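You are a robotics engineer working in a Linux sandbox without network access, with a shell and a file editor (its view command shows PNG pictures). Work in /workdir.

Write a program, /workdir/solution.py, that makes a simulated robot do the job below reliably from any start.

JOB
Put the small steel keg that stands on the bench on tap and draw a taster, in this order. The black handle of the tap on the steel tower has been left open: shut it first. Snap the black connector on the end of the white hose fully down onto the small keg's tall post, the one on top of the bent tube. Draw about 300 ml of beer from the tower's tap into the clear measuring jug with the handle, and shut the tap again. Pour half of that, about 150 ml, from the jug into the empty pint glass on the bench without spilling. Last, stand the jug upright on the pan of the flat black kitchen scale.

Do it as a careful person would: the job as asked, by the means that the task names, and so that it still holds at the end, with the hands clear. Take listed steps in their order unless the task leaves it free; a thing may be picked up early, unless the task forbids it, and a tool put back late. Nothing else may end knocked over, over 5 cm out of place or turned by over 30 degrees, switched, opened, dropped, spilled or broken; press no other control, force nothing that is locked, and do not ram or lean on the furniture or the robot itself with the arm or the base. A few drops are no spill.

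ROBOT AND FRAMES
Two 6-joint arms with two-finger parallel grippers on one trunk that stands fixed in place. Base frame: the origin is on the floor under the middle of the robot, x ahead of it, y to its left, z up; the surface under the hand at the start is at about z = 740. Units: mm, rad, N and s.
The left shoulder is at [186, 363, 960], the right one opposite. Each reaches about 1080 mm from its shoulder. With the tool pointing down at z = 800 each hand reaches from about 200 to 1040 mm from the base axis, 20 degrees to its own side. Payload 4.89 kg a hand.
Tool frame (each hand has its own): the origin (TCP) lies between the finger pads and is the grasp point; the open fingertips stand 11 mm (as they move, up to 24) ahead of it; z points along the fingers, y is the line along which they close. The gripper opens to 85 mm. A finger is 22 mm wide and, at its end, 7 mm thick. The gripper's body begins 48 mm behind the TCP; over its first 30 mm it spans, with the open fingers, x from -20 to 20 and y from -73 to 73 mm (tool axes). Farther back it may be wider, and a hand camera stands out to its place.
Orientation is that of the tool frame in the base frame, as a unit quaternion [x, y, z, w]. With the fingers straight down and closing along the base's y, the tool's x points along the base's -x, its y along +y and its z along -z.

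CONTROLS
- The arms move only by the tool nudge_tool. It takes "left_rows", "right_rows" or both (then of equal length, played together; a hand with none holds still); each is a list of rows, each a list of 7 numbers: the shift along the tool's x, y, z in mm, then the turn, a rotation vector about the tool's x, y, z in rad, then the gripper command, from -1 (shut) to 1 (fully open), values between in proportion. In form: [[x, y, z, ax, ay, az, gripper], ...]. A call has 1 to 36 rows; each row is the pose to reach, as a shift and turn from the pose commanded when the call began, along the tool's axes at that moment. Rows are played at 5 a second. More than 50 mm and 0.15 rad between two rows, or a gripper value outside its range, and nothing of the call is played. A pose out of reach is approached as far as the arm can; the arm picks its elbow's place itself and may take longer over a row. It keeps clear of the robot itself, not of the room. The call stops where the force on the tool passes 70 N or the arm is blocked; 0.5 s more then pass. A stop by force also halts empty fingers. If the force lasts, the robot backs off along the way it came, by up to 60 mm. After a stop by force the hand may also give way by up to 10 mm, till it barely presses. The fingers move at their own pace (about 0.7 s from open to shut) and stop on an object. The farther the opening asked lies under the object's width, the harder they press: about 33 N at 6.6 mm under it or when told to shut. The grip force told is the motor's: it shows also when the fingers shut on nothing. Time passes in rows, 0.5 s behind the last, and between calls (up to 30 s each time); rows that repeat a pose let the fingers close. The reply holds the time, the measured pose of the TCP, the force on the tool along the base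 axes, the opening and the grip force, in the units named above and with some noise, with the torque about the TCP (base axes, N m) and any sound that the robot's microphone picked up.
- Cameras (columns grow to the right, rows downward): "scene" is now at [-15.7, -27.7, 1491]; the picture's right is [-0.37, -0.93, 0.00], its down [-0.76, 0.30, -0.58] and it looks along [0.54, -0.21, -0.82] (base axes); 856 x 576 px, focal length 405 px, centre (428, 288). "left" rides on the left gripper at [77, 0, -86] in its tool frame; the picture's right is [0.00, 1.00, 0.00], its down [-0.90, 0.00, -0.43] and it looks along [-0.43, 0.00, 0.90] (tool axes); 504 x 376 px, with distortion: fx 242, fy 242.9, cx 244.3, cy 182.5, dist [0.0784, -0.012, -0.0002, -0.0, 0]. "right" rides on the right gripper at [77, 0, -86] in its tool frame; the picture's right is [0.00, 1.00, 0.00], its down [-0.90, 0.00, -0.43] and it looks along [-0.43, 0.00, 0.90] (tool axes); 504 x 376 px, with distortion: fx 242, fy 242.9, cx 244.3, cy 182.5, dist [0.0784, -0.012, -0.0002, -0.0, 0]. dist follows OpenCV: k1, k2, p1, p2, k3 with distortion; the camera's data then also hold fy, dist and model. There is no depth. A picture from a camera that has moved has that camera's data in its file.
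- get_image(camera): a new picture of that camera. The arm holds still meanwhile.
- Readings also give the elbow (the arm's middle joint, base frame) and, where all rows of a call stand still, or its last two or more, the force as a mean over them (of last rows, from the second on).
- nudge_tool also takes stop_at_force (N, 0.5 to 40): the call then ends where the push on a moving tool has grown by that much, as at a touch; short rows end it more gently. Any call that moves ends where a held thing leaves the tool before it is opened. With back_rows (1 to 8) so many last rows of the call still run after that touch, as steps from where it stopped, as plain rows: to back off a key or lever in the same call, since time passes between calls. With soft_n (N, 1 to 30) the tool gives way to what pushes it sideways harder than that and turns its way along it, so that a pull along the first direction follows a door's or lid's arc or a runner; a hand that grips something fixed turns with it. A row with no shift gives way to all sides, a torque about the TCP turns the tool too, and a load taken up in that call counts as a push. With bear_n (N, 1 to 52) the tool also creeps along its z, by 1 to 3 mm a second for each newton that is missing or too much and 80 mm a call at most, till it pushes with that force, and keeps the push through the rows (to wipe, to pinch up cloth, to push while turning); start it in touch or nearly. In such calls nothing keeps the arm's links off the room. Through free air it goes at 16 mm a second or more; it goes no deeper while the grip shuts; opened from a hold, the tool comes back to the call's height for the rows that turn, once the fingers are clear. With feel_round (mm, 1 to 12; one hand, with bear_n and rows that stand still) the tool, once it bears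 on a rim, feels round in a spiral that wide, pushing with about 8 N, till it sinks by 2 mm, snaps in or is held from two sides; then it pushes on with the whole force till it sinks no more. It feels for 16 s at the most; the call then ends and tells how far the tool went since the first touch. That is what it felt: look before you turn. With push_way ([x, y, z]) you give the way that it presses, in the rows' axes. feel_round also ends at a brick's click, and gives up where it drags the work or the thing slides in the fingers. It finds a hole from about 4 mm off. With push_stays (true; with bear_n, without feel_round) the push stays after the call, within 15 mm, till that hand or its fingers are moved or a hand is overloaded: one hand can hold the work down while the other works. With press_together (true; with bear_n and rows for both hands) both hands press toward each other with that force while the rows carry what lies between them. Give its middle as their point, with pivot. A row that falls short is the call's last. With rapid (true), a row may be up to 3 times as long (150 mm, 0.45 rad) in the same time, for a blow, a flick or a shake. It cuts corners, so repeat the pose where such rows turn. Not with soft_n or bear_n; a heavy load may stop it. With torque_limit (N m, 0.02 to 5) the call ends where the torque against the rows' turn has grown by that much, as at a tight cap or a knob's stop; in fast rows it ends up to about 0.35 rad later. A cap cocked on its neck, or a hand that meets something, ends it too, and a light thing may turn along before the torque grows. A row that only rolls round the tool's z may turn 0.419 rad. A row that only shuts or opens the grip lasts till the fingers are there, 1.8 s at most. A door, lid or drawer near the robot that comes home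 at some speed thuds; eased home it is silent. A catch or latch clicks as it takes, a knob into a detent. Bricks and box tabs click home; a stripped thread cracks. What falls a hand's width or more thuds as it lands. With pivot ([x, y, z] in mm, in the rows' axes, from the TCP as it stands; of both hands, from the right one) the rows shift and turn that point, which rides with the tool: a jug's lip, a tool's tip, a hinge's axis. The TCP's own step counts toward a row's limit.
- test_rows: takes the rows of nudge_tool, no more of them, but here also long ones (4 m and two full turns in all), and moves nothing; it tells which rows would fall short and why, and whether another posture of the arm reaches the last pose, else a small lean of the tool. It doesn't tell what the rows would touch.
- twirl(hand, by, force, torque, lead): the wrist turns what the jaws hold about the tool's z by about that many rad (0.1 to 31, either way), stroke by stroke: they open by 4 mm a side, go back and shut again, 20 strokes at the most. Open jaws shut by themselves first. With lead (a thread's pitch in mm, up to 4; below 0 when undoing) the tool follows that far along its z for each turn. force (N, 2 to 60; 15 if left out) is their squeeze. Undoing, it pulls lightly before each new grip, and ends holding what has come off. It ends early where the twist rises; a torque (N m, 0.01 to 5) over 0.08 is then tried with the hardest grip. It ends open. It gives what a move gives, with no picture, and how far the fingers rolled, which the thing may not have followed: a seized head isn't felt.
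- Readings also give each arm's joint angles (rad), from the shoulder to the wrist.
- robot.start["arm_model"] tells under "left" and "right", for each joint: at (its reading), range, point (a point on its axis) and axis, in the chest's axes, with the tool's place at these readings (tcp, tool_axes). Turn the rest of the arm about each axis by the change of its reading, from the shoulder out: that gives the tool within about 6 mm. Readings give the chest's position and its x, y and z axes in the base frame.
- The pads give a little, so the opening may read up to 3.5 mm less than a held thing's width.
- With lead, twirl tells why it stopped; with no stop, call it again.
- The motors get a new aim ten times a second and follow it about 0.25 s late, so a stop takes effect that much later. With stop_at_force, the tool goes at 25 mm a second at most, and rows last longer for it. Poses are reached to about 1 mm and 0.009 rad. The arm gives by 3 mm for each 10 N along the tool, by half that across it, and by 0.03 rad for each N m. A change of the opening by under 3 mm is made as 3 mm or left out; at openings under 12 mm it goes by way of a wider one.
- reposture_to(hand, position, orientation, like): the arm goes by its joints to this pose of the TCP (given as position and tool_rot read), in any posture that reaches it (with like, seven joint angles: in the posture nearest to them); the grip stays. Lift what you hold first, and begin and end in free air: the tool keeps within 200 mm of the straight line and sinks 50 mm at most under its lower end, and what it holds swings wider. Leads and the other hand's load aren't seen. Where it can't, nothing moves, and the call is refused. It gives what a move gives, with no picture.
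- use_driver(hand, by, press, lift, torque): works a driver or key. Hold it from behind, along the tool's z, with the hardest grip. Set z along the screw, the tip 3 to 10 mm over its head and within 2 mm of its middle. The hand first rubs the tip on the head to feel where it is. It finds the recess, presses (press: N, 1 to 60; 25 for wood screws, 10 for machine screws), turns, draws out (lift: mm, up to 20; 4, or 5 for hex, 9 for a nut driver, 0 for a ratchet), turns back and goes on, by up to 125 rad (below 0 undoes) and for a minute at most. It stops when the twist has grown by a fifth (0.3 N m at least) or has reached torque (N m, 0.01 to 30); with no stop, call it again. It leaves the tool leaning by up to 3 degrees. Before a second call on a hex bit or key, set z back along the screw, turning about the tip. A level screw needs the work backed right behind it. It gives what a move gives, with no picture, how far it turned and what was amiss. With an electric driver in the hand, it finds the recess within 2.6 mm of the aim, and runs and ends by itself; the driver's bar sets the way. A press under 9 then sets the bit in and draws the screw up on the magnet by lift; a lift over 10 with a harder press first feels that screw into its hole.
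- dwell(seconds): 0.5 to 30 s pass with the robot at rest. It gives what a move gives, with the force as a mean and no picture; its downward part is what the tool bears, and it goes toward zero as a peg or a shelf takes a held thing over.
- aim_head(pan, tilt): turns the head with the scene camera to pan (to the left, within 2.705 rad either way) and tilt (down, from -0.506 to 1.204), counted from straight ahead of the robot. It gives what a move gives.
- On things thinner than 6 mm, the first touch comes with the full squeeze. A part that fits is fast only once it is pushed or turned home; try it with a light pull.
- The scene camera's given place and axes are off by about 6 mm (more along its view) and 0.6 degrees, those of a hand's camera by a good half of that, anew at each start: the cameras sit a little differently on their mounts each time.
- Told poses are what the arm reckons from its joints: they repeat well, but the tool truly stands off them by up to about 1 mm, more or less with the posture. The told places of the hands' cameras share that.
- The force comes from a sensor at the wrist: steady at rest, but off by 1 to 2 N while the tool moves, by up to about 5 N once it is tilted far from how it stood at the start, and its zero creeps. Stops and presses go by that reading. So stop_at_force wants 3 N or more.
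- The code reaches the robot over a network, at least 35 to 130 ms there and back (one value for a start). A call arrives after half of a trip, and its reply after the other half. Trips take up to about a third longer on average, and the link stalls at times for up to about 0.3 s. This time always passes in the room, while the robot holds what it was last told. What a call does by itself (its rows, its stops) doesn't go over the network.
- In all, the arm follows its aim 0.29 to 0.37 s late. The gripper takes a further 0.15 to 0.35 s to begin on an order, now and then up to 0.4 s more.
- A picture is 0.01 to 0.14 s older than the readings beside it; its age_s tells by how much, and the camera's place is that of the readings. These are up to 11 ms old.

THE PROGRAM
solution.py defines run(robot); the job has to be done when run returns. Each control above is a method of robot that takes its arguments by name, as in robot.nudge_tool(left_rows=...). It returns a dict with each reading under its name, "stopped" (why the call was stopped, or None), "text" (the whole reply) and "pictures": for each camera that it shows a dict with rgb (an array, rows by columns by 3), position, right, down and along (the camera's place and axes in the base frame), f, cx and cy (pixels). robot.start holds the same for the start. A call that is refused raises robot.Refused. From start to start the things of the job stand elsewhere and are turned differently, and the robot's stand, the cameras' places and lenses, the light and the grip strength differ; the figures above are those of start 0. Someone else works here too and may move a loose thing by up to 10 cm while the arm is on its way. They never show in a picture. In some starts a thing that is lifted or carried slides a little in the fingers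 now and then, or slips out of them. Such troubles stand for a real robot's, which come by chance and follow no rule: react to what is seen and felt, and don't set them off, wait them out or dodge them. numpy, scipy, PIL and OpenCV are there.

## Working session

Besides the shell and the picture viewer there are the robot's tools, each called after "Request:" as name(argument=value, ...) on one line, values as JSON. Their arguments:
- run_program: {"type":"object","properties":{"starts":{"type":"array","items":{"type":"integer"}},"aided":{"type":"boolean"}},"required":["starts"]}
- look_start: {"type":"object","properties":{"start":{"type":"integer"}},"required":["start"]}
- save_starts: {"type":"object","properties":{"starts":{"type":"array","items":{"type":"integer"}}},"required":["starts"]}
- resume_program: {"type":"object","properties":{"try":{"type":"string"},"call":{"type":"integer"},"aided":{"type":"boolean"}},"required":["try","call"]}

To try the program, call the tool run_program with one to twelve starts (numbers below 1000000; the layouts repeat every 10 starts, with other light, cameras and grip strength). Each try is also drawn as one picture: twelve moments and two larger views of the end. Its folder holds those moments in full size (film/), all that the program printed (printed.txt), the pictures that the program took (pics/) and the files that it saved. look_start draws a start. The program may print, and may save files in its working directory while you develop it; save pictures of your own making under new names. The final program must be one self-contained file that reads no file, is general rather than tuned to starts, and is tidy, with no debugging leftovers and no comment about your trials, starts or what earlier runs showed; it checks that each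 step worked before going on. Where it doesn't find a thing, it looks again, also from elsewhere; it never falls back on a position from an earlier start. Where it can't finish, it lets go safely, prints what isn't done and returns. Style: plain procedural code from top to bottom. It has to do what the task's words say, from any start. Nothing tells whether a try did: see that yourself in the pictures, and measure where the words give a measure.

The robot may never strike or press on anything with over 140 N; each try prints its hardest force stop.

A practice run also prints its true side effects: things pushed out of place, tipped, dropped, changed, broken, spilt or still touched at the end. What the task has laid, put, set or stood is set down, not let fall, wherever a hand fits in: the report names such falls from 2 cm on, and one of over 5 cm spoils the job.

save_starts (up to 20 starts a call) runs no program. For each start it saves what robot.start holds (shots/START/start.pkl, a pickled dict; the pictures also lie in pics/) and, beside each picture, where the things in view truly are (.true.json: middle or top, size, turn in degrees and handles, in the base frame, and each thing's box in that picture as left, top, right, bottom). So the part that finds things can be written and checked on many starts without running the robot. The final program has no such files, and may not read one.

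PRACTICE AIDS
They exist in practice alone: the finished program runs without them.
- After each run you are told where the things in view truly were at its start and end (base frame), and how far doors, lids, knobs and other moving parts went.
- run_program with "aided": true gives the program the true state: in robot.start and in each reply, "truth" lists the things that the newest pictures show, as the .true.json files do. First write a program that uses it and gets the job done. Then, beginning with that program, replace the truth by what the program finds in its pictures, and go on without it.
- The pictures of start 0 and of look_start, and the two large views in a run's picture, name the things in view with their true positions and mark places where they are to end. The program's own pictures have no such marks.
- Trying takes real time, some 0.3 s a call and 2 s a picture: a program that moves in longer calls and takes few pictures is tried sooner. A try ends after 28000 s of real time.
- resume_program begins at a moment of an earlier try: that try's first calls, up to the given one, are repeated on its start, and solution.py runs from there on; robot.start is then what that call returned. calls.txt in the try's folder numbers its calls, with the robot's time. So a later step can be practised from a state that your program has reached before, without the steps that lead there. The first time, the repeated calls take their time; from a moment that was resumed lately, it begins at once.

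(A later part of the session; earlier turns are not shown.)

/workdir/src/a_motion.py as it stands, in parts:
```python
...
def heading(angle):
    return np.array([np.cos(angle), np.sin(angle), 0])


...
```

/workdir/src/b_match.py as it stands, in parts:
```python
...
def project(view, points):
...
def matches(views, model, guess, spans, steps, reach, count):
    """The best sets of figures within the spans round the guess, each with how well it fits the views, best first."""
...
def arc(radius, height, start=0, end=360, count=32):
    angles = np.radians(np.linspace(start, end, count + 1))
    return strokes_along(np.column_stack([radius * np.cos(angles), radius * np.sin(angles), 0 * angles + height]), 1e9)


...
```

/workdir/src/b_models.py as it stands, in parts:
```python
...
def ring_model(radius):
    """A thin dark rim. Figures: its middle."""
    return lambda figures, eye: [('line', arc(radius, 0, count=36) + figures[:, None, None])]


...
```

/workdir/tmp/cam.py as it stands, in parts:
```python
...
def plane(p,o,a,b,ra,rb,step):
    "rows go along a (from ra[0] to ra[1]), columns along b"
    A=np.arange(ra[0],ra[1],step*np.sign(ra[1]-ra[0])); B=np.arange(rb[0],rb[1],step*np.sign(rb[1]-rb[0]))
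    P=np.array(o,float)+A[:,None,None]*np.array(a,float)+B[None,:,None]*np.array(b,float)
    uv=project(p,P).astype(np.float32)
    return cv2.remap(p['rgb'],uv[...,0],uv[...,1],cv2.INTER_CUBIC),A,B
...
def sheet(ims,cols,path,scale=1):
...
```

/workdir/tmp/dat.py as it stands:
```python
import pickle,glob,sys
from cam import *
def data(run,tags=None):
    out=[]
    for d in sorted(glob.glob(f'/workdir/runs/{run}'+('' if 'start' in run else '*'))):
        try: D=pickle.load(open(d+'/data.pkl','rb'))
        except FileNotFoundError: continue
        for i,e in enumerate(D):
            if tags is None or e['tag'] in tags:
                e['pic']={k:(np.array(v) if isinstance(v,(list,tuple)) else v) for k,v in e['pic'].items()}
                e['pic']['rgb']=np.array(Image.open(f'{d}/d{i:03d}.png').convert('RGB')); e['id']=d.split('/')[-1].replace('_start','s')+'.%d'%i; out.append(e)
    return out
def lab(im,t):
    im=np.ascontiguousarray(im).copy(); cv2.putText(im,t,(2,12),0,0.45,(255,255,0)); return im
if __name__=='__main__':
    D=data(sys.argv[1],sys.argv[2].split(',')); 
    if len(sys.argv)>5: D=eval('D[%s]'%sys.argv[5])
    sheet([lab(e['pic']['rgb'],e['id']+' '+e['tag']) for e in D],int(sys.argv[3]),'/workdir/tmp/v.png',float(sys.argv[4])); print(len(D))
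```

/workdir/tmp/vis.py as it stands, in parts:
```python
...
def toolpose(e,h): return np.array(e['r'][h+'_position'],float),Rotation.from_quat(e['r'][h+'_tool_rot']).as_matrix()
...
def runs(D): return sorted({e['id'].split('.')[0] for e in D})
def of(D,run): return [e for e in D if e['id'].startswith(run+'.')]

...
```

Request:
run_program(starts=[110,113,111,112,114,115], aided=true)

```text
start 110: the program ran to its end; ended at 488 s after 280 calls; force stops 0; side effects: none; picture: runs/024_start110/film.png
truly, at the start (base frame, mm): tap handle middle [788.0, 150.0, 1074.0], turned to 32.0 degrees (shut 0.0, open 32.0); small keg beer post middle [480.0, -70.0, 1194.0], turned to 0.0 degrees (shut 0.0, open 180.0); measuring jug middle [270.0, 73.0, 812.0], turned -116.0 degrees; pint glass middle [571.0, 159.0, 815.0], turned 94.0 degrees; kitchen scale pan top [358.0, -470.0, 758.0], turned -90.0 degrees; small keg clamp swing bolt middle [507.0, -91.0, 1057.0], turned to 0.1 degrees (shut 0.0, open 95.0); small keg gas post middle [516.0, -32.0, 1081.0], turned to 0.0 degrees (shut 0.0, open 180.0); small keg clamp middle [492.0, -45.0, 1057.0], turned -98.0 degrees; small keg clamp wing nut middle [538.0, -96.0, 1057.0], turned to 4.8 degrees (shut 0.0, open 2520.0); small keg clamp jaw middle [530.0, -48.0, 1057.0], turned to -0.2 degrees (shut 0.0, open 115.0); small keg cap middle [508.0, -45.0, 983.0], turned 0.0 degrees
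truly, at the end (base frame, mm): tap handle middle [820.0, 150.0, 1083.0], turned to 0.0 degrees (shut 0.0, open 32.0); small keg beer post middle [480.0, -70.0, 1194.0], turned to 0.0 degrees (shut 0.0, open 180.0); measuring jug middle [344.0, -464.0, 830.0], turned 150.0 degrees; pint glass middle [571.0, 159.0, 815.0], turned 94.0 degrees; kitchen scale pan top [358.0, -470.0, 758.0], turned -90.0 degrees; black beer disconnect middle [462.0, -80.0, 1213.0], turned -154.0 degrees; black beer disconnect collar middle [479.0, -71.0, 1200.0], slid to -0.0 (shut 0.0, open 4.0)
truly, parts that move: tap handle turns from 0 (shut) to 32 (open) degrees: 32 at the start, -0 to 32 on the way, 0 at the end; small keg beer post turns from 0 (shut) to 180 (open) degrees: 0 at the start, 0 to 0 on the way, 0 at the end; small keg clamp swing bolt turns from 0 (shut) to 95 (open) degrees: 0.1 at the start, 0.1 to 0.2 on the way, 0.2 at the end; small keg gas post turns from 0 (shut) to 180 (open) degrees: 0 at the start, 0 to 0 on the way, 0 at the end; small keg clamp wing nut turns from 0 (shut) to 2520 (open) degrees: 4.8 at the start, 4.8 to 5.3 on the way, 5.3 at the end; small keg clamp jaw turns from 0 (shut) to 115 (open) degrees: -0.2 at the start, -0.2 to -0.2 on the way, -0.2 at the end; regulator knob turns from 0 (shut) to 300 (open) degrees: 0 at the start, 0 to 0 on the way, 0 at the end; gas bottle valve turns from 0 (shut) to 270 (open) degrees: 0 at the start, 0 to 0 on the way, 0 at the end

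start 113: the program ran to its end; ended at 517 s after 284 calls; force stops 0; side effects: none; picture: runs/024_start113/film.png
truly, at the start (base frame, mm): tap handle middle [888.0, 100.0, 1074.0], turned to 32.0 degrees (shut 0.0, open 32.0); small keg beer post middle [580.0, -120.0, 1194.0], turned to 0.0 degrees (shut 0.0, open 180.0); measuring jug middle [363.0, 298.0, 812.0], turned 36.0 degrees; pint glass middle [709.0, 122.0, 815.0], turned -29.0 degrees; kitchen scale pan top [458.0, -520.0, 758.0], turned -90.0 degrees; small keg clamp middle [592.0, -95.0, 1057.0], turned -98.0 degrees; small keg gas post middle [616.0, -82.0, 1081.0], turned to 0.0 degrees (shut 0.0, open 180.0); small keg clamp swing bolt middle [607.0, -141.0, 1057.0], turned to 0.1 degrees (shut 0.0, open 95.0); small keg clamp jaw middle [630.0, -98.0, 1057.0], turned to -0.2 degrees (shut 0.0, open 115.0); small keg clamp wing nut middle [638.0, -146.0, 1057.0], turned to 4.8 degrees (shut 0.0, open 2520.0); small keg cap middle [608.0, -95.0, 983.0], turned 0.0 degrees
truly, at the end (base frame, mm): tap handle middle [920.0, 100.0, 1083.0], turned to 0.0 degrees (shut 0.0, open 32.0); small keg beer post middle [580.0, -120.0, 1194.0], turned to 0.0 degrees (shut 0.0, open 180.0); measuring jug middle [462.0, -535.0, 830.0], turned -76.0 degrees; pint glass middle [709.0, 122.0, 815.0], turned -29.0 degrees; kitchen scale pan top [458.0, -520.0, 758.0], turned -90.0 degrees; black beer disconnect middle [561.0, -127.0, 1213.0], turned -171.0 degrees; black beer disconnect collar middle [579.0, -121.0, 1200.0], slid to -0.0 (shut 0.0, open 4.0)
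truly, parts that move: tap handle turns from 0 (shut) to 32 (open) degrees: 32 at the start, -0 to 32 on the way, 0 at the end; small keg beer post turns from 0 (shut) to 180 (open) degrees: 0 at the start, 0 to 0 on the way, 0 at the end; small keg gas post turns from 0 (shut) to 180 (open) degrees: 0 at the start, 0 to 0 on the way, 0 at the end; small keg clamp swing bolt turns from 0 (shut) to 95 (open) degrees: 0.1 at the start, 0.1 to 0.2 on the way, 0.2 at the end; small keg clamp jaw turns from 0 (shut) to 115 (open) degrees: -0.2 at the start, -0.2 to -0.2 on the way, -0.2 at the end; small keg clamp wing nut turns from 0 (shut) to 2520 (open) degrees: 4.8 at the start, 4.8 to 5.3 on the way, 5.3 at the end; grey gas disconnect collar slides from 0 (shut) to 4 (open) mm: -0 at the start, -0 to -0 on the way, -0 at the end; regulator knob turns from 0 (shut) to 300 (open) degrees: 0 at the start, 0 to 0 on the way, 0 at the end

start 111: the program ran to its end; ended at 499 s after 284 calls; force stops 0; side effects: none; picture: runs/024_start111/film.png
truly, at the start (base frame, mm): tap handle middle [788.0, 150.0, 1074.0], turned to 32.0 degrees (shut 0.0, open 32.0); small keg beer post middle [480.0, -70.0, 1194.0], turned to 0.0 degrees (shut 0.0, open 180.0); measuring jug middle [295.0, 171.0, 812.0], turned -3.0 degrees; pint glass middle [437.0, 501.0, 815.0], turned 180.0 degrees; kitchen scale pan top [358.0, -470.0, 758.0], turned -90.0 degrees; small keg gas post middle [516.0, -32.0, 1081.0], turned to 0.0 degrees (shut 0.0, open 180.0); small keg clamp swing bolt middle [507.0, -91.0, 1057.0], turned to 0.1 degrees (shut 0.0, open 95.0); small keg clamp middle [492.0, -45.0, 1057.0], turned -98.0 degrees; small keg clamp wing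 nut middle [538.0, -96.0, 1057.0], turned to 4.8 degrees (shut 0.0, open 2520.0); small keg clamp jaw middle [530.0, -48.0, 1057.0], turned to -0.2 degrees (shut 0.0, open 115.0); small keg cap middle [508.0, -45.0, 983.0], turned 0.0 degrees
truly, at the end (base frame, mm): tap handle middle [820.0, 150.0, 1083.0], turned to 0.0 degrees (shut 0.0, open 32.0); small keg beer post middle [480.0, -70.0, 1194.0], turned to 0.0 degrees (shut 0.0, open 180.0); measuring jug middle [354.0, -484.0, 830.0], turned -103.0 degrees; pint glass middle [437.0, 501.0, 815.0], turned 180.0 degrees; kitchen scale pan top [358.0, -470.0, 758.0], turned -90.0 degrees; black beer disconnect middle [463.0, -81.0, 1213.0], turned -150.0 degrees; black beer disconnect collar middle [479.0, -71.0, 1200.0], slid to -0.0 (shut 0.0, open 4.0)
truly, parts that move: tap handle turns from 0 (shut) to 32 (open) degrees: 32 at the start, -0 to 32 on the way, 0 at the end; small keg beer post turns from 0 (shut) to 180 (open) degrees: 0 at the start, 0 to 0 on the way, 0 at the end; small keg gas post turns from 0 (shut) to 180 (open) degrees: 0 at the start, 0 to 0 on the way, 0 at the end; small keg clamp swing bolt turns from 0 (shut) to 95 (open) degrees: 0.1 at the start, 0.1 to 0.2 on the way, 0.2 at the end; small keg clamp wing nut turns from 0 (shut) to 2520 (open) degrees: 4.8 at the start, 4.8 to 5.3 on the way, 5.3 at the end; small keg clamp jaw turns from 0 (shut) to 115 (open) degrees: -0.2 at the start, -0.2 to -0.2 on the way, -0.2 at the end; regulator knob turns from 0 (shut) to 300 (open) degrees: 0 at the start, 0 to 0 on the way, 0 at the end; gas bottle valve turns from 0 (shut) to 270 (open) degrees: 0 at the start, 0 to 0 on the way, 0 at the end

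start 112: the program ran to its end; ended at 444 s after 242 calls; force stops 0; side effects: none; picture: runs/024_start112/film.png
truly, at the start (base frame, mm): tap handle middle [788.0, 150.0, 1074.0], turned to 32.0 degrees (shut 0.0, open 32.0); small keg beer post middle [480.0, -70.0, 1194.0], turned to 0.0 degrees (shut 0.0, open 180.0); measuring jug middle [391.0, 264.0, 812.0], turned 172.0 degrees; pint glass middle [623.0, 167.0, 815.0], turned -92.0 degrees; kitchen scale pan top [358.0, -470.0, 758.0], turned -90.0 degrees; small keg gas post middle [516.0, -32.0, 1081.0], turned to 0.0 degrees (shut 0.0, open 180.0); small keg clamp middle [492.0, -45.0, 1057.0], turned -98.0 degrees; small keg clamp swing bolt middle [507.0, -91.0, 1057.0], turned to 0.1 degrees (shut 0.0, open 95.0); small keg clamp wing nut middle [538.0, -96.0, 1057.0], turned to 4.8 degrees (shut 0.0, open 2520.0); small keg clamp jaw middle [530.0, -48.0, 1057.0], turned to -0.2 degrees (shut 0.0, open 115.0); small keg cap middle [508.0, -45.0, 983.0], turned 0.0 degrees
truly, at the end (base frame, mm): tap handle middle [820.0, 150.0, 1083.0], turned to 0.0 degrees (shut 0.0, open 32.0); small keg beer post middle [480.0, -70.0, 1194.0], turned to 0.0 degrees (shut 0.0, open 180.0); measuring jug middle [354.0, -455.0, 830.0], turned 105.0 degrees; pint glass middle [623.0, 167.0, 815.0], turned -92.0 degrees; kitchen scale pan top [358.0, -470.0, 758.0], turned -90.0 degrees; black beer disconnect middle [463.0, -81.0, 1213.0], turned -149.0 degrees; black beer disconnect collar middle [479.0, -71.0, 1200.0], slid to -0.0 (shut 0.0, open 4.0)
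truly, parts that move: tap handle turns from 0 (shut) to 32 (open) degrees: 32 at the start, -0 to 32 on the way, 0 at the end; small keg beer post turns from 0 (shut) to 180 (open) degrees: 0 at the start, 0 to 0 on the way, 0 at the end; small keg gas post turns from 0 (shut) to 180 (open) degrees: 0 at the start, 0 to 0 on the way, 0 at the end; small keg clamp swing bolt turns from 0 (shut) to 95 (open) degrees: 0.1 at the start, 0.1 to 0.2 on the way, 0.2 at the end; small keg clamp wing nut turns from 0 (shut) to 2520 (open) degrees: 4.8 at the start, 4.8 to 5.3 on the way, 5.3 at the end; small keg clamp jaw turns from 0 (shut) to 115 (open) degrees: -0.2 at the start, -0.2 to -0.2 on the way, -0.2 at the end; regulator knob turns from 0 (shut) to 300 (open) degrees: 0 at the start, 0 to 0 on the way, 0 at the end; gas bottle valve turns from 0 (shut) to 270 (open) degrees: 0 at the start, 0 to 0 on the way, 0 at the end

start 114: the program ran to its end; ended at 439 s after 245 calls; force stops 0; side effects: none; picture: runs/024_start114/film.png
truly, at the start (base frame, mm): tap handle middle [788.0, 200.0, 1074.0], turned to 32.0 degrees (shut 0.0, open 32.0); small keg beer post middle [480.0, -20.0, 1194.0], turned to 0.0 degrees (shut 0.0, open 180.0); measuring jug middle [319.0, 506.0, 812.0], turned -82.0 degrees; pint glass middle [468.0, 266.0, 815.0], turned 82.0 degrees; kitchen scale pan top [358.0, -420.0, 758.0], turned -90.0 degrees; small keg gas post middle [516.0, 19.0, 1081.0], turned to 0.0 degrees (shut 0.0, open 180.0); small keg clamp swing bolt middle [507.0, -41.0, 1057.0], turned to 0.1 degrees (shut 0.0, open 95.0); small keg clamp middle [492.0, 5.0, 1057.0], turned -98.0 degrees; small keg clamp wing nut middle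 [538.0, -46.0, 1057.0], turned to 4.8 degrees (shut 0.0, open 2520.0); small keg clamp jaw middle [530.0, 2.0, 1057.0], turned to -0.2 degrees (shut 0.0, open 115.0); small keg cap middle [508.0, 5.0, 983.0], turned 0.0 degrees
truly, at the end (base frame, mm): tap handle middle [820.0, 200.0, 1083.0], turned to 0.1 degrees (shut 0.0, open 32.0); small keg beer post middle [480.0, -20.0, 1194.0], turned to 0.0 degrees (shut 0.0, open 180.0); measuring jug middle [344.0, -414.0, 830.0], turned 150.0 degrees; pint glass middle [468.0, 266.0, 815.0], turned 82.0 degrees; kitchen scale pan top [358.0, -420.0, 758.0], turned -90.0 degrees; black beer disconnect middle [463.0, -31.0, 1213.0], turned -153.0 degrees
truly, parts that move: tap handle turns from 0 (shut) to 32 (open) degrees: 32 at the start, -0 to 32 on the way, 0.1 at the end; small keg beer post turns from 0 (shut) to 180 (open) degrees: 0 at the start, 0 to 0 on the way, 0 at the end; small keg gas post turns from 0 (shut) to 180 (open) degrees: 0 at the start, 0 to 0 on the way, 0 at the end; small keg clamp swing bolt turns from 0 (shut) to 95 (open) degrees: 0.1 at the start, 0.1 to 0.2 on the way, 0.2 at the end; small keg clamp wing nut turns from 0 (shut) to 2520 (open) degrees: 4.8 at the start, 4.8 to 5.2 on the way, 5.2 at the end; small keg clamp jaw turns from 0 (shut) to 115 (open) degrees: -0.2 at the start, -0.2 to -0.2 on the way, -0.2 at the end; regulator knob turns from 0 (shut) to 300 (open) degrees: 0 at the start, 0 to 0 on the way, 0 at the end; gas bottle valve turns from 0 (shut) to 270 (open) degrees: 0 at the start, 0 to 0 on the way, 0 at the end

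start 115: the program ran to its end; ended at 448 s after 243 calls; force stops 0; side effects: none; picture: runs/024_start115/film.png
truly, at the start (base frame, mm): tap handle middle [838.0, 200.0, 1074.0], turned to 32.0 degrees (shut 0.0, open 32.0); small keg beer post middle [530.0, -20.0, 1194.0], turned to 0.0 degrees (shut 0.0, open 180.0); measuring jug middle [323.0, 135.0, 812.0], turned 150.0 degrees; pint glass middle [586.0, 205.0, 815.0], turned 0.0 degrees; kitchen scale pan top [408.0, -420.0, 758.0], turned -90.0 degrees; small keg gas post middle [566.0, 18.0, 1081.0], turned to 0.0 degrees (shut 0.0, open 180.0); small keg clamp middle [542.0, 5.0, 1057.0], turned -98.0 degrees; small keg clamp swing bolt middle [557.0, -41.0, 1057.0], turned to 0.1 degrees (shut 0.0, open 95.0); small keg clamp wing nut middle [588.0, -46.0, 1057.0], turned to 4.8 degrees (shut 0.0, open 2520.0); small keg clamp jaw middle [580.0, 2.0, 1057.0], turned to -0.2 degrees (shut 0.0, open 115.0); small keg cap middle [558.0, 5.0, 983.0], turned 0.0 degrees
truly, at the end (base frame, mm): tap handle middle [870.0, 200.0, 1083.0], turned to 0.0 degrees (shut 0.0, open 32.0); small keg beer post middle [530.0, -20.0, 1194.0], turned to 0.0 degrees (shut 0.0, open 180.0); measuring jug middle [393.0, -410.0, 830.0], turned 135.0 degrees; pint glass middle [586.0, 205.0, 815.0], turned 0.0 degrees; kitchen scale pan top [408.0, -420.0, 758.0], turned -90.0 degrees
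truly, parts that move: tap handle turns from 0 (shut) to 32 (open) degrees: 32 at the start, -0 to 32 on the way, 0 at the end; small keg beer post turns from 0 (shut) to 180 (open) degrees: 0 at the start, 0 to 0 on the way, 0 at the end; small keg gas post turns from 0 (shut) to 180 (open) degrees: 0 at the start, 0 to 0 on the way, 0 at the end; small keg clamp swing bolt turns from 0 (shut) to 95 (open) degrees: 0.1 at the start, 0.1 to 0.2 on the way, 0.2 at the end; small keg clamp wing nut turns from 0 (shut) to 2520 (open) degrees: 4.8 at the start, 4.8 to 5.3 on the way, 5.3 at the end; small keg clamp jaw turns from 0 (shut) to 115 (open) degrees: -0.2 at the start, -0.2 to -0.2 on the way, -0.2 at the end; regulator knob turns from 0 (shut) to 300 (open) degrees: 0 at the start, 0 to 0 on the way, 0 at the end; black beer disconnect collar slides from 0 (shut) to 4 (open) mm: -0 at the start, -0 to -0 on the way, -0 at the end
```

```bash
cd /workdir/tmp; cat > disp.py <<'EOF'
from vis import *
D=data(sys.argv[1],['display']); ims=[]
for e in D:
    v={k:x for k,x in e['pic'].items() if isinstance(k,str)}; s=e['found']['scale']; h=heading(s[3])
    im,A,B=plane(v,s[:3]-85*h,-h,-np.cross(Z,h),(-22,22),(-42,42),0.4); ims.append(lab(im,e['id']))
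sheet(ims,6,'/workdir/tmp/v.png',1)
EOF
python3 disp.py 024; cat ../runs/024_start113/log.txt | grep -v " held " | cut -c1-250
```

```text
23 calibrate left [ 1.09  3.45 -6.82] 0.57
40 calibrate right [ 5.34 -1.07 -4.74] 0.51
40 survey [606.13 -94.98 740.  ] 0.38 [ 915.9    99.62 1023.     -0.      0.56] 0.26
40 {'jug': (array([347.87, 289.9 , 883.5 ]), 0.12466260158654416), 'glass': (array([1003.92,  727.9 ,  889.  ]), 0.006045688523186578), 'scale': (array([ 440.66, -517.55,  758.  ,    0.01]), 0.3652747260199653)}
74 jug [347.87 289.9  885.  ] [349.12 288.48 740.     0.63] 0.54
84 glass [1003.92  727.9   889.  ] [1116.62  793.39  889.  ] 0.01
93 glass [1003.92  727.9   889.  ] [1036.72  853.3   889.  ] 0.03
99 glass [870. 590. 889.] [765.08 708.51 889.  ] 0.19
105 glass [765.08 708.51 889.  ] [869.75 822.02 889.  ] 0.02
108 glass [720. 590. 889.] [612.43 574.47 889.  ] 0.03
112 glass [870. 360. 889.] [868.04 403.05 889.  ] 0.01
116 glass [570. 590. 889.] [456.33 506.47 889.  ] 0.05
120 glass [720. 360. 889.] [615.51 475.37 889.  ] 0.05
123 glass [570. 360. 889.] [454.91 414.63 889.  ] 0.0
127 glass [420. 590. 889.] [499.78 706.18 889.  ] 0.04
133 glass [870. 130. 889.] [822.8   16.55 889.  ] 0.07
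139 glass [720. 130. 889.] [705.69 120.59 889.  ] 0.8
148 tap [ 916.94   97.51 1023.      0.01    0.55] 0.49
159 tap shift [ 0. -0. -0.] 18.9
161 shut p [919.3, 97.4, 1101.8] F [-6.6, 1.1, 0.7] w 18.9  
168 tapangle [ 917.16   97.71 1023.29    0.01   -0.01] 0.65
194 postfar [ 583.59 -124.17 1212.71   -0.17   -0.23] 0.62
209 post [ 576.23 -124.68 1210.58   -0.23   -0.19] 0.69
221 connector [ 474.54 -299.07  752.7 ] [ 488.09 -299.03  752.7     3.15    0.      0.  ] 0.6
229 plugnear [ 489.66 -300.25  752.7     3.14    0.      0.  ] 0.58
235 touch p [486.8, -299.9, 761.6] F [0.2, 0.0, 0.7] w 47.2 row 11 (right hand):  change 
238 grip [-2.96  0.   11.7   0.    0.    3.14]
239 plughand [-0.1] 0.71 [-2.96  0.   11.7   0.    0.    3.14] [0.52]
244 plughand [0.13] 0.88 [-2.96  0.   11.7   0.    0.    3.14] [0.38]
248 plughand [-0.18] 0.86 [-2.96  0.   11.7   0.    0.    3.14] [0.42]
249 postheld [ 576.   -123.78 1210.76   -0.23   -0.19] 0.71
264 feel p [586.4, -127.5, 1187.2] F [-3.4, 0.0, 1.4] w 25.6  ['heard: snap']
264 depth 37.1
270 seated [-10.2   -0.17   0.14   0.     0.     2.93] 0.64
270 seated depth 20.2
278 jug [349.12 288.48 885.  ] [349.08 288.13 740.     0.63] 0.53
278 here {1: 87.00000000000023, -1: 87.00000000000023} onward [40, 40]
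283 jugnear [ 0.99 -0.73  0.  ] 0.78
295 contents 127.46
295 tray heading 130.3
308 set p [812.4, 173.3, 870.6] F [-0.2, 0.6, 1.1] w 50.1 row 9 (left hand):  changed  
314 jugnear [-1.44  1.53  0.  ] 0.54
326 tap shift [ 0.   -0.07 -0.  ] 18.9
328 watch (array([828.22,  82.75, 903.  ]), -0.11448111799028185) -0.15 [715.55  88.39 903.  ] 0.04
336 flow time 6.5
344 tapangle [ 916.95   97.6  1023.24    0.01   -0.  ] 0.65
347 glass [705.69 120.59 889.  ] [706.07 120.45 889.  ] 0.82
360 jug [861.28 115.61 903.  ] [861.07 115.16 758.     2.27] 0.38
360 here {1: 18.551778374905417, -1: -10.535509990257587} onward [29.64248200152891, 12.601815448094271]
370 jugnear [-0.03  0.54  0.  ] 0.67
382 contents 359.88
384 pour heading 310.0 30.0
398 watch (array([711.95, 121.65, 889.  ]), 0.38583654827541775) 0.14 [764.75  82.44 889.  ] 0.02
404 watch (array([711.95, 121.65, 889.  ]), 0.38583654827541775) 0.11 [812.84  45.31 889.  ] 0.08
406 tilt 56 p [783.3, 28.9, 1029.4] F [-0.2, 1.9, -5.4] w 48.8  
408 tilt 60 p [777.6, 35.4, 1033.3] F [-0.6, 2.3, -5.7] w 48.8  
410 tilt 63 p [773.9, 39.9, 1036.8] F [-0.4, 2.6, -5.3] w 48.8  
411 tilt 66 p [769.5, 45.4, 1040.9] F [-0.8, 2.5, -5.3] w 48.8  
413 tilt 68 p [766.7, 49.0, 1044.2] F [0.0, 2.2, -4.4] w 48.8  
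426 hold [4.28, 4.11, 4.0, 3.97, 3.93, 3.93, 3.9, 3.86]
442 set p [364.9, -33.6, 855.5] F [-0.2, -0.4, -2.2] w 48.8 row 8 (left hand):  changed  
446 rested [349.12  42.45 740.  ] -79
458 scale [ 440.66 -517.55  758.  ] [ 439.04 -519.79  758.      0.  ] 0.71
466 jug [349.12  42.45 885.  ] [352.79  43.95 740.    -1.36] 0.64
466 here {1: 14.417732045267542, -1: 44.13151093560762} onward [40, 40]
471 jugnear [-3.01 -0.82  0.  ] 0.85
483 contents 173.33
490 scalenear [ 437.87 -520.72  758.     -0.  ] 0.43
496 set p [477.8, -595.1, 871.3] F [-0.4, 0.1, -1.7] w 48.8 row 10 (right hand):  change 
508 final (array([ 456.98, -520.68,  758.  ,    4.93]), 0.6301358938217163)
```

View /workdir/tmp/v.png

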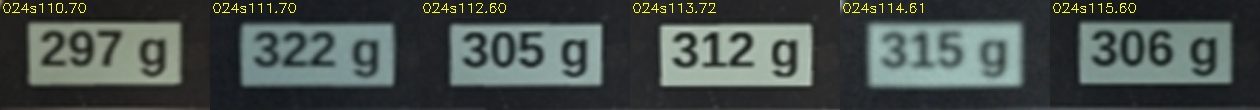

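```bash
cd /workdir/tmp; cat > t_pg.py <<'EOF'
from vis import *
def BV(e,h='left'):
    v={k:x for k,x in e['pic'].items() if isinstance(k,str)}; p,R=toolpose(e,h)
    v['position']=p+R@v['position']
    for k in('right','down','along'): v[k]=R@v[k]
    return v
ims=[]
D=data(sys.argv[1],['jughand','watch'])
for r in runs(D):
    S=of(D,r); w=[i for i,e in enumerate(S) if e['tag']=='watch']
    for i in (w[1]-1,w[1]+1,w[2]-1,w[2]+5):
        e=S[i]; v=BV(e); g=e['found']['glass']
        print(e['id'],project(v,g[None]),*[(f-g,round(s,2)) for f,s in matches([v],ring_model(39.7),g,[120,120,0],[3,3,0],2.5,2)])
        im=v['rgb'].copy()
        for a in project(v,arc(39.7,0)[:,0]+g): cv2.circle(im,tuple(a.astype(int)),1,(0,255,0),-1)
        if i in(w[1]-1,w[2]-1): ims.append(lab(im,e['id']))
sheet(ims,4,'/workdir/tmp/v.png',0.75)
EOF
python3 t_pg.py 024
```

```text
024s110.51 [[363.52 143.17]] (array([-72.43, -56.93,   0.  ]), np.float64(0.06)) (array([93.62, 93.74,  0.  ]), np.float64(0.05))
024s110.53 [[530.51 179.33]] (array([ 0.29, -0.71,  0.  ]), np.float64(0.21)) (array([ 41.63, 106.25,   0.  ]), np.float64(-0.11))
024s110.54 [[717.9 267.2]] (array([-55.58, -89.76,   0.  ]), np.float64(0.03)) (array([-9.1 , 84.07,  0.  ]), np.float64(0.01))
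024s110.60 [[758.96 299.28]] (array([-50.42, -90.4 ,   0.  ]), np.float64(0.02)) (array([-77.61,  25.35,   0.  ]), np.float64(-0.12))
024s111.42 [[122.57 144.81]] (array([ 77.77, -94.16,   0.  ]), np.float64(0.04)) (array([8.59, 1.56, 0.  ]), np.float64(-0.0))
024s111.44 [[-277.65  166.56]] (array([-30.72, -80.44,   0.  ]), np.float64(0.03)) (array([-18.53, -87.37,   0.  ]), np.float64(-0.01))
024s111.50 [[121.07 145.29]] (array([119.02,  18.77,   0.  ]), np.float64(0.08)) (array([-92.76,   1.76,   0.  ]), np.float64(0.03))
024s111.56 [[-253.89  287.31]] (array([-32.53, -59.89,   0.  ]), np.float64(0.03)) (array([ 14.91, -51.74,   0.  ]), np.float64(0.01))
024s112.41 [[119.41 148.4 ]] (array([-102.33,  -78.75,    0.  ]), np.float64(0.12)) (array([ 88.78, -20.53,   0.  ]), np.float64(0.0))
024s112.43 [[-58.82 189.94]] (array([3.28, 0.06, 0.  ]), np.float64(-0.01)) (array([64.89, -3.06,  0.  ]), np.float64(-0.02))
024s112.44 [[-271.45  296.25]] (array([102.91, 121.18,   0.  ]), np.float64(0.01)) (array([-4.39, 60.92,  0.  ]), np.float64(-0.07))
024s112.50 [[-325.38  332.57]] (array([60.69, 69.68,  0.  ]), np.float64(0.02)) (array([-6.25, 65.62,  0.  ]), np.float64(-0.09))
024s113.53 [[119.68 146.2 ]] (array([-42.9, 112.3,   0. ]), np.float64(0.04)) (array([-96.94, 119.59,   0.  ]), np.float64(0.0))
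024s113.55 [[-60.19 186.94]] (array([ 5.04, -3.12,  0.  ]), np.float64(0.11)) (array([95.1 , 23.65,  0.  ]), np.float64(0.06))
024s113.56 [[-260.19  286.23]] (array([121.07,  12.06,   0.  ]), np.float64(0.07)) (array([ -94.06, -118.18,    0.  ]), np.float64(0.03))
024s113.62 [[-322.62  329.84]] (array([81.37, -9.8 ,  0.  ]), np.float64(-0.03)) (array([111.62,  -5.62,   0.  ]), np.float64(-0.08))
024s114.41 [[121.12 149.35]] (array([ 50.2 , -87.39,   0.  ]), np.float64(0.07)) (array([ 88.62, -73.18,   0.  ]), np.float64(-0.0))
024s114.43 [[-50.85 189.42]] (array([-0.28,  1.25,  0.  ]), np.float64(0.09)) (array([-1.73, 42.12,  0.  ]), np.float64(-0.09))
024s114.44 [[-236.59  286.51]] (array([22.07, 93.05,  0.  ]), np.float64(-0.0)) (array([-44.16,  39.49,   0.  ]), np.float64(-0.11))
024s114.50 [[-280.99  321.57]] (array([ 45.03, 107.27,   0.  ]), np.float64(0.06)) (array([-52.52,  51.89,   0.  ]), np.float64(-0.12))
024s115.41 [[121.97 143.44]] (array([-115.78,   27.72,    0.  ]), np.float64(0.03)) (array([59.72,  4.84,  0.  ]), np.float64(0.01))
024s115.43 [[-45.19 181.33]] (array([2.07, 0.79, 0.  ]), np.float64(0.23)) (array([ 32.85, -19.82,   0.  ]), np.float64(-0.13))
024s115.44 [[-244.23  275.25]] (array([53.78, 60.26,  0.  ]), np.float64(0.07)) (array([30.64, 33.06,  0.  ]), np.float64(0.06))
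024s115.50 [[-284.83  309.47]] (array([81.32, -0.08,  0.  ]), np.float64(-0.01)) (array([48.11, 71.97,  0.  ]), np.float64(-0.02))
```

View /workdir/tmp/v.png

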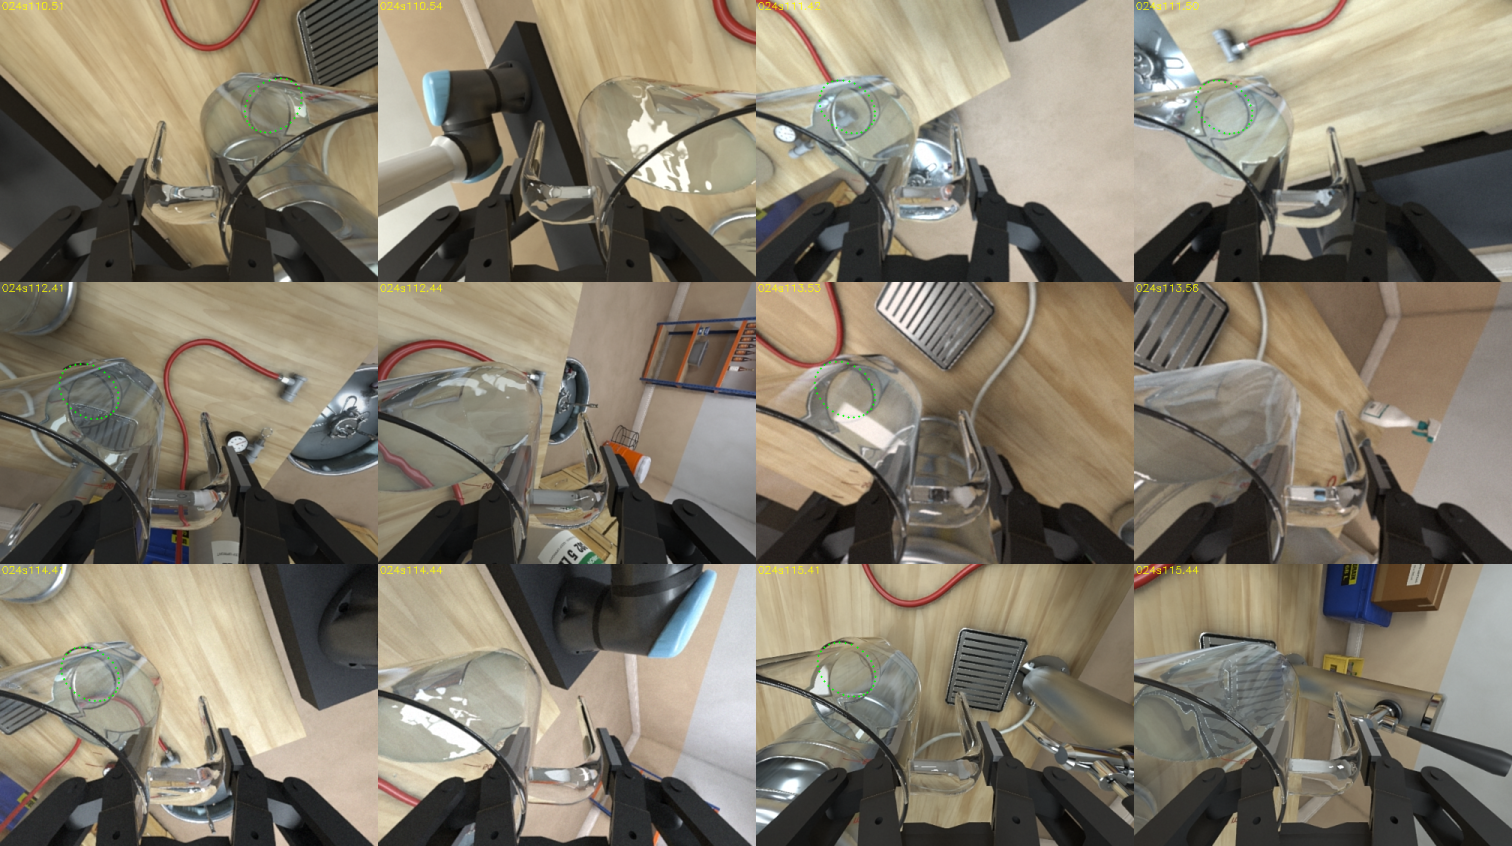

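```bash
cd /workdir/tmp; grep -h "watch" ../runs/024_*/log.txt | cut -c1-200; cat > t_w.py <<'EOF'
from vis import *
ims=[]
D=data(sys.argv[1],['watch'])
for r in runs(D):
    S=of(D,r)
    for i,e in enumerate(S[:3]):
        v={k:x for k,x in e['pic'].items() if isinstance(k,str)}
        g=e['found']['glass'] if i else e['found']['jug'][0]+143*Z
        c=project(v,g[None])[0].astype(int); im=v['rgb'][max(0,c[1]-50):c[1]+50,c[0]-55:c[0]+55]
        ims.append(lab(cv2.resize(im,(253,230),interpolation=cv2.INTER_CUBIC),e['id']))
sheet(ims,6,'/workdir/tmp/v.png',1)
EOF
python3 t_w.py 024
```

```text
255 watch (array([767.92, 176.37, 903.  ]), 0.13522881931728786) 0.17 [767.73 176.64 903.  ] 0.17
382 watch (array([574.13, 170.98, 889.  ]), 0.3207082748413086) 0.22 [574.69 169.8  889.  ] 0.22
387 watch (array([574.13, 170.98, 889.  ]), 0.3207082748413086) 0.04 [505.72 261.64 889.  ] 0.05
252 watch (array([773.59, 157.36, 903.  ]), 0.10810128847757976) 0.17 [773.22 158.   903.  ] 0.17
315 watch (array([449.36, 507.99, 889.  ]), 0.2634655369652642) -0.04 [564.73 593.16 889.  ] 0.06
371 watch (array([449.36, 507.96, 889.  ]), 0.24052651723225912) 0.06 [449.17 509.18 889.  ] 0.06
376 watch (array([449.36, 507.96, 889.  ]), 0.24052651723225912) -0.13 [415.39 411.98 889.  ] -0.02
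265 watch (array([756.93, 160.22, 903.  ]), 0.01723881893687778) 0.08 [756.06 160.43 903.  ] 0.08
332 watch (array([616.86, 161.58, 889.  ]), 0.559347841474745) 0.19 [617.26 161.67 889.  ] 0.19
338 watch (array([616.86, 161.58, 889.  ]), 0.559347841474745) 0.29 [617.48 161.67 889.  ] 0.29
328 watch (array([828.22,  82.75, 903.  ]), -0.11448111799028185) -0.15 [715.55  88.39 903.  ] 0.04
398 watch (array([711.95, 121.65, 889.  ]), 0.38583654827541775) 0.14 [764.75  82.44 889.  ] 0.02
404 watch (array([711.95, 121.65, 889.  ]), 0.38583654827541775) 0.11 [812.84  45.31 889.  ] 0.08
262 watch (array([765.18, 195.92, 903.  ]), 0.21243480841318765) 0.22 [765.2  195.99 903.  ] 0.22
324 watch (array([474.34, 255.06, 889.  ]), 0.7425714598761665) 0.33 [474.36 254.3  889.  ] 0.33
330 watch (array([474.34, 255.06, 889.  ]), 0.7425714598761665) 0.43 [474.46 254.81 889.  ] 0.43
268 watch (array([821.26, 217.94, 903.  ]), 0.09796394242180718) 0.07 [820.88 218.07 903.  ] 0.07
336 watch (array([594.6 , 211.26, 889.  ]), 0.3995825449625651) 0.39 [594.55 211.37 889.  ] 0.39
342 watch (array([594.6 , 211.26, 889.  ]), 0.3995825449625651) 0.4 [594.66 211.42 889.  ] 0.4
```

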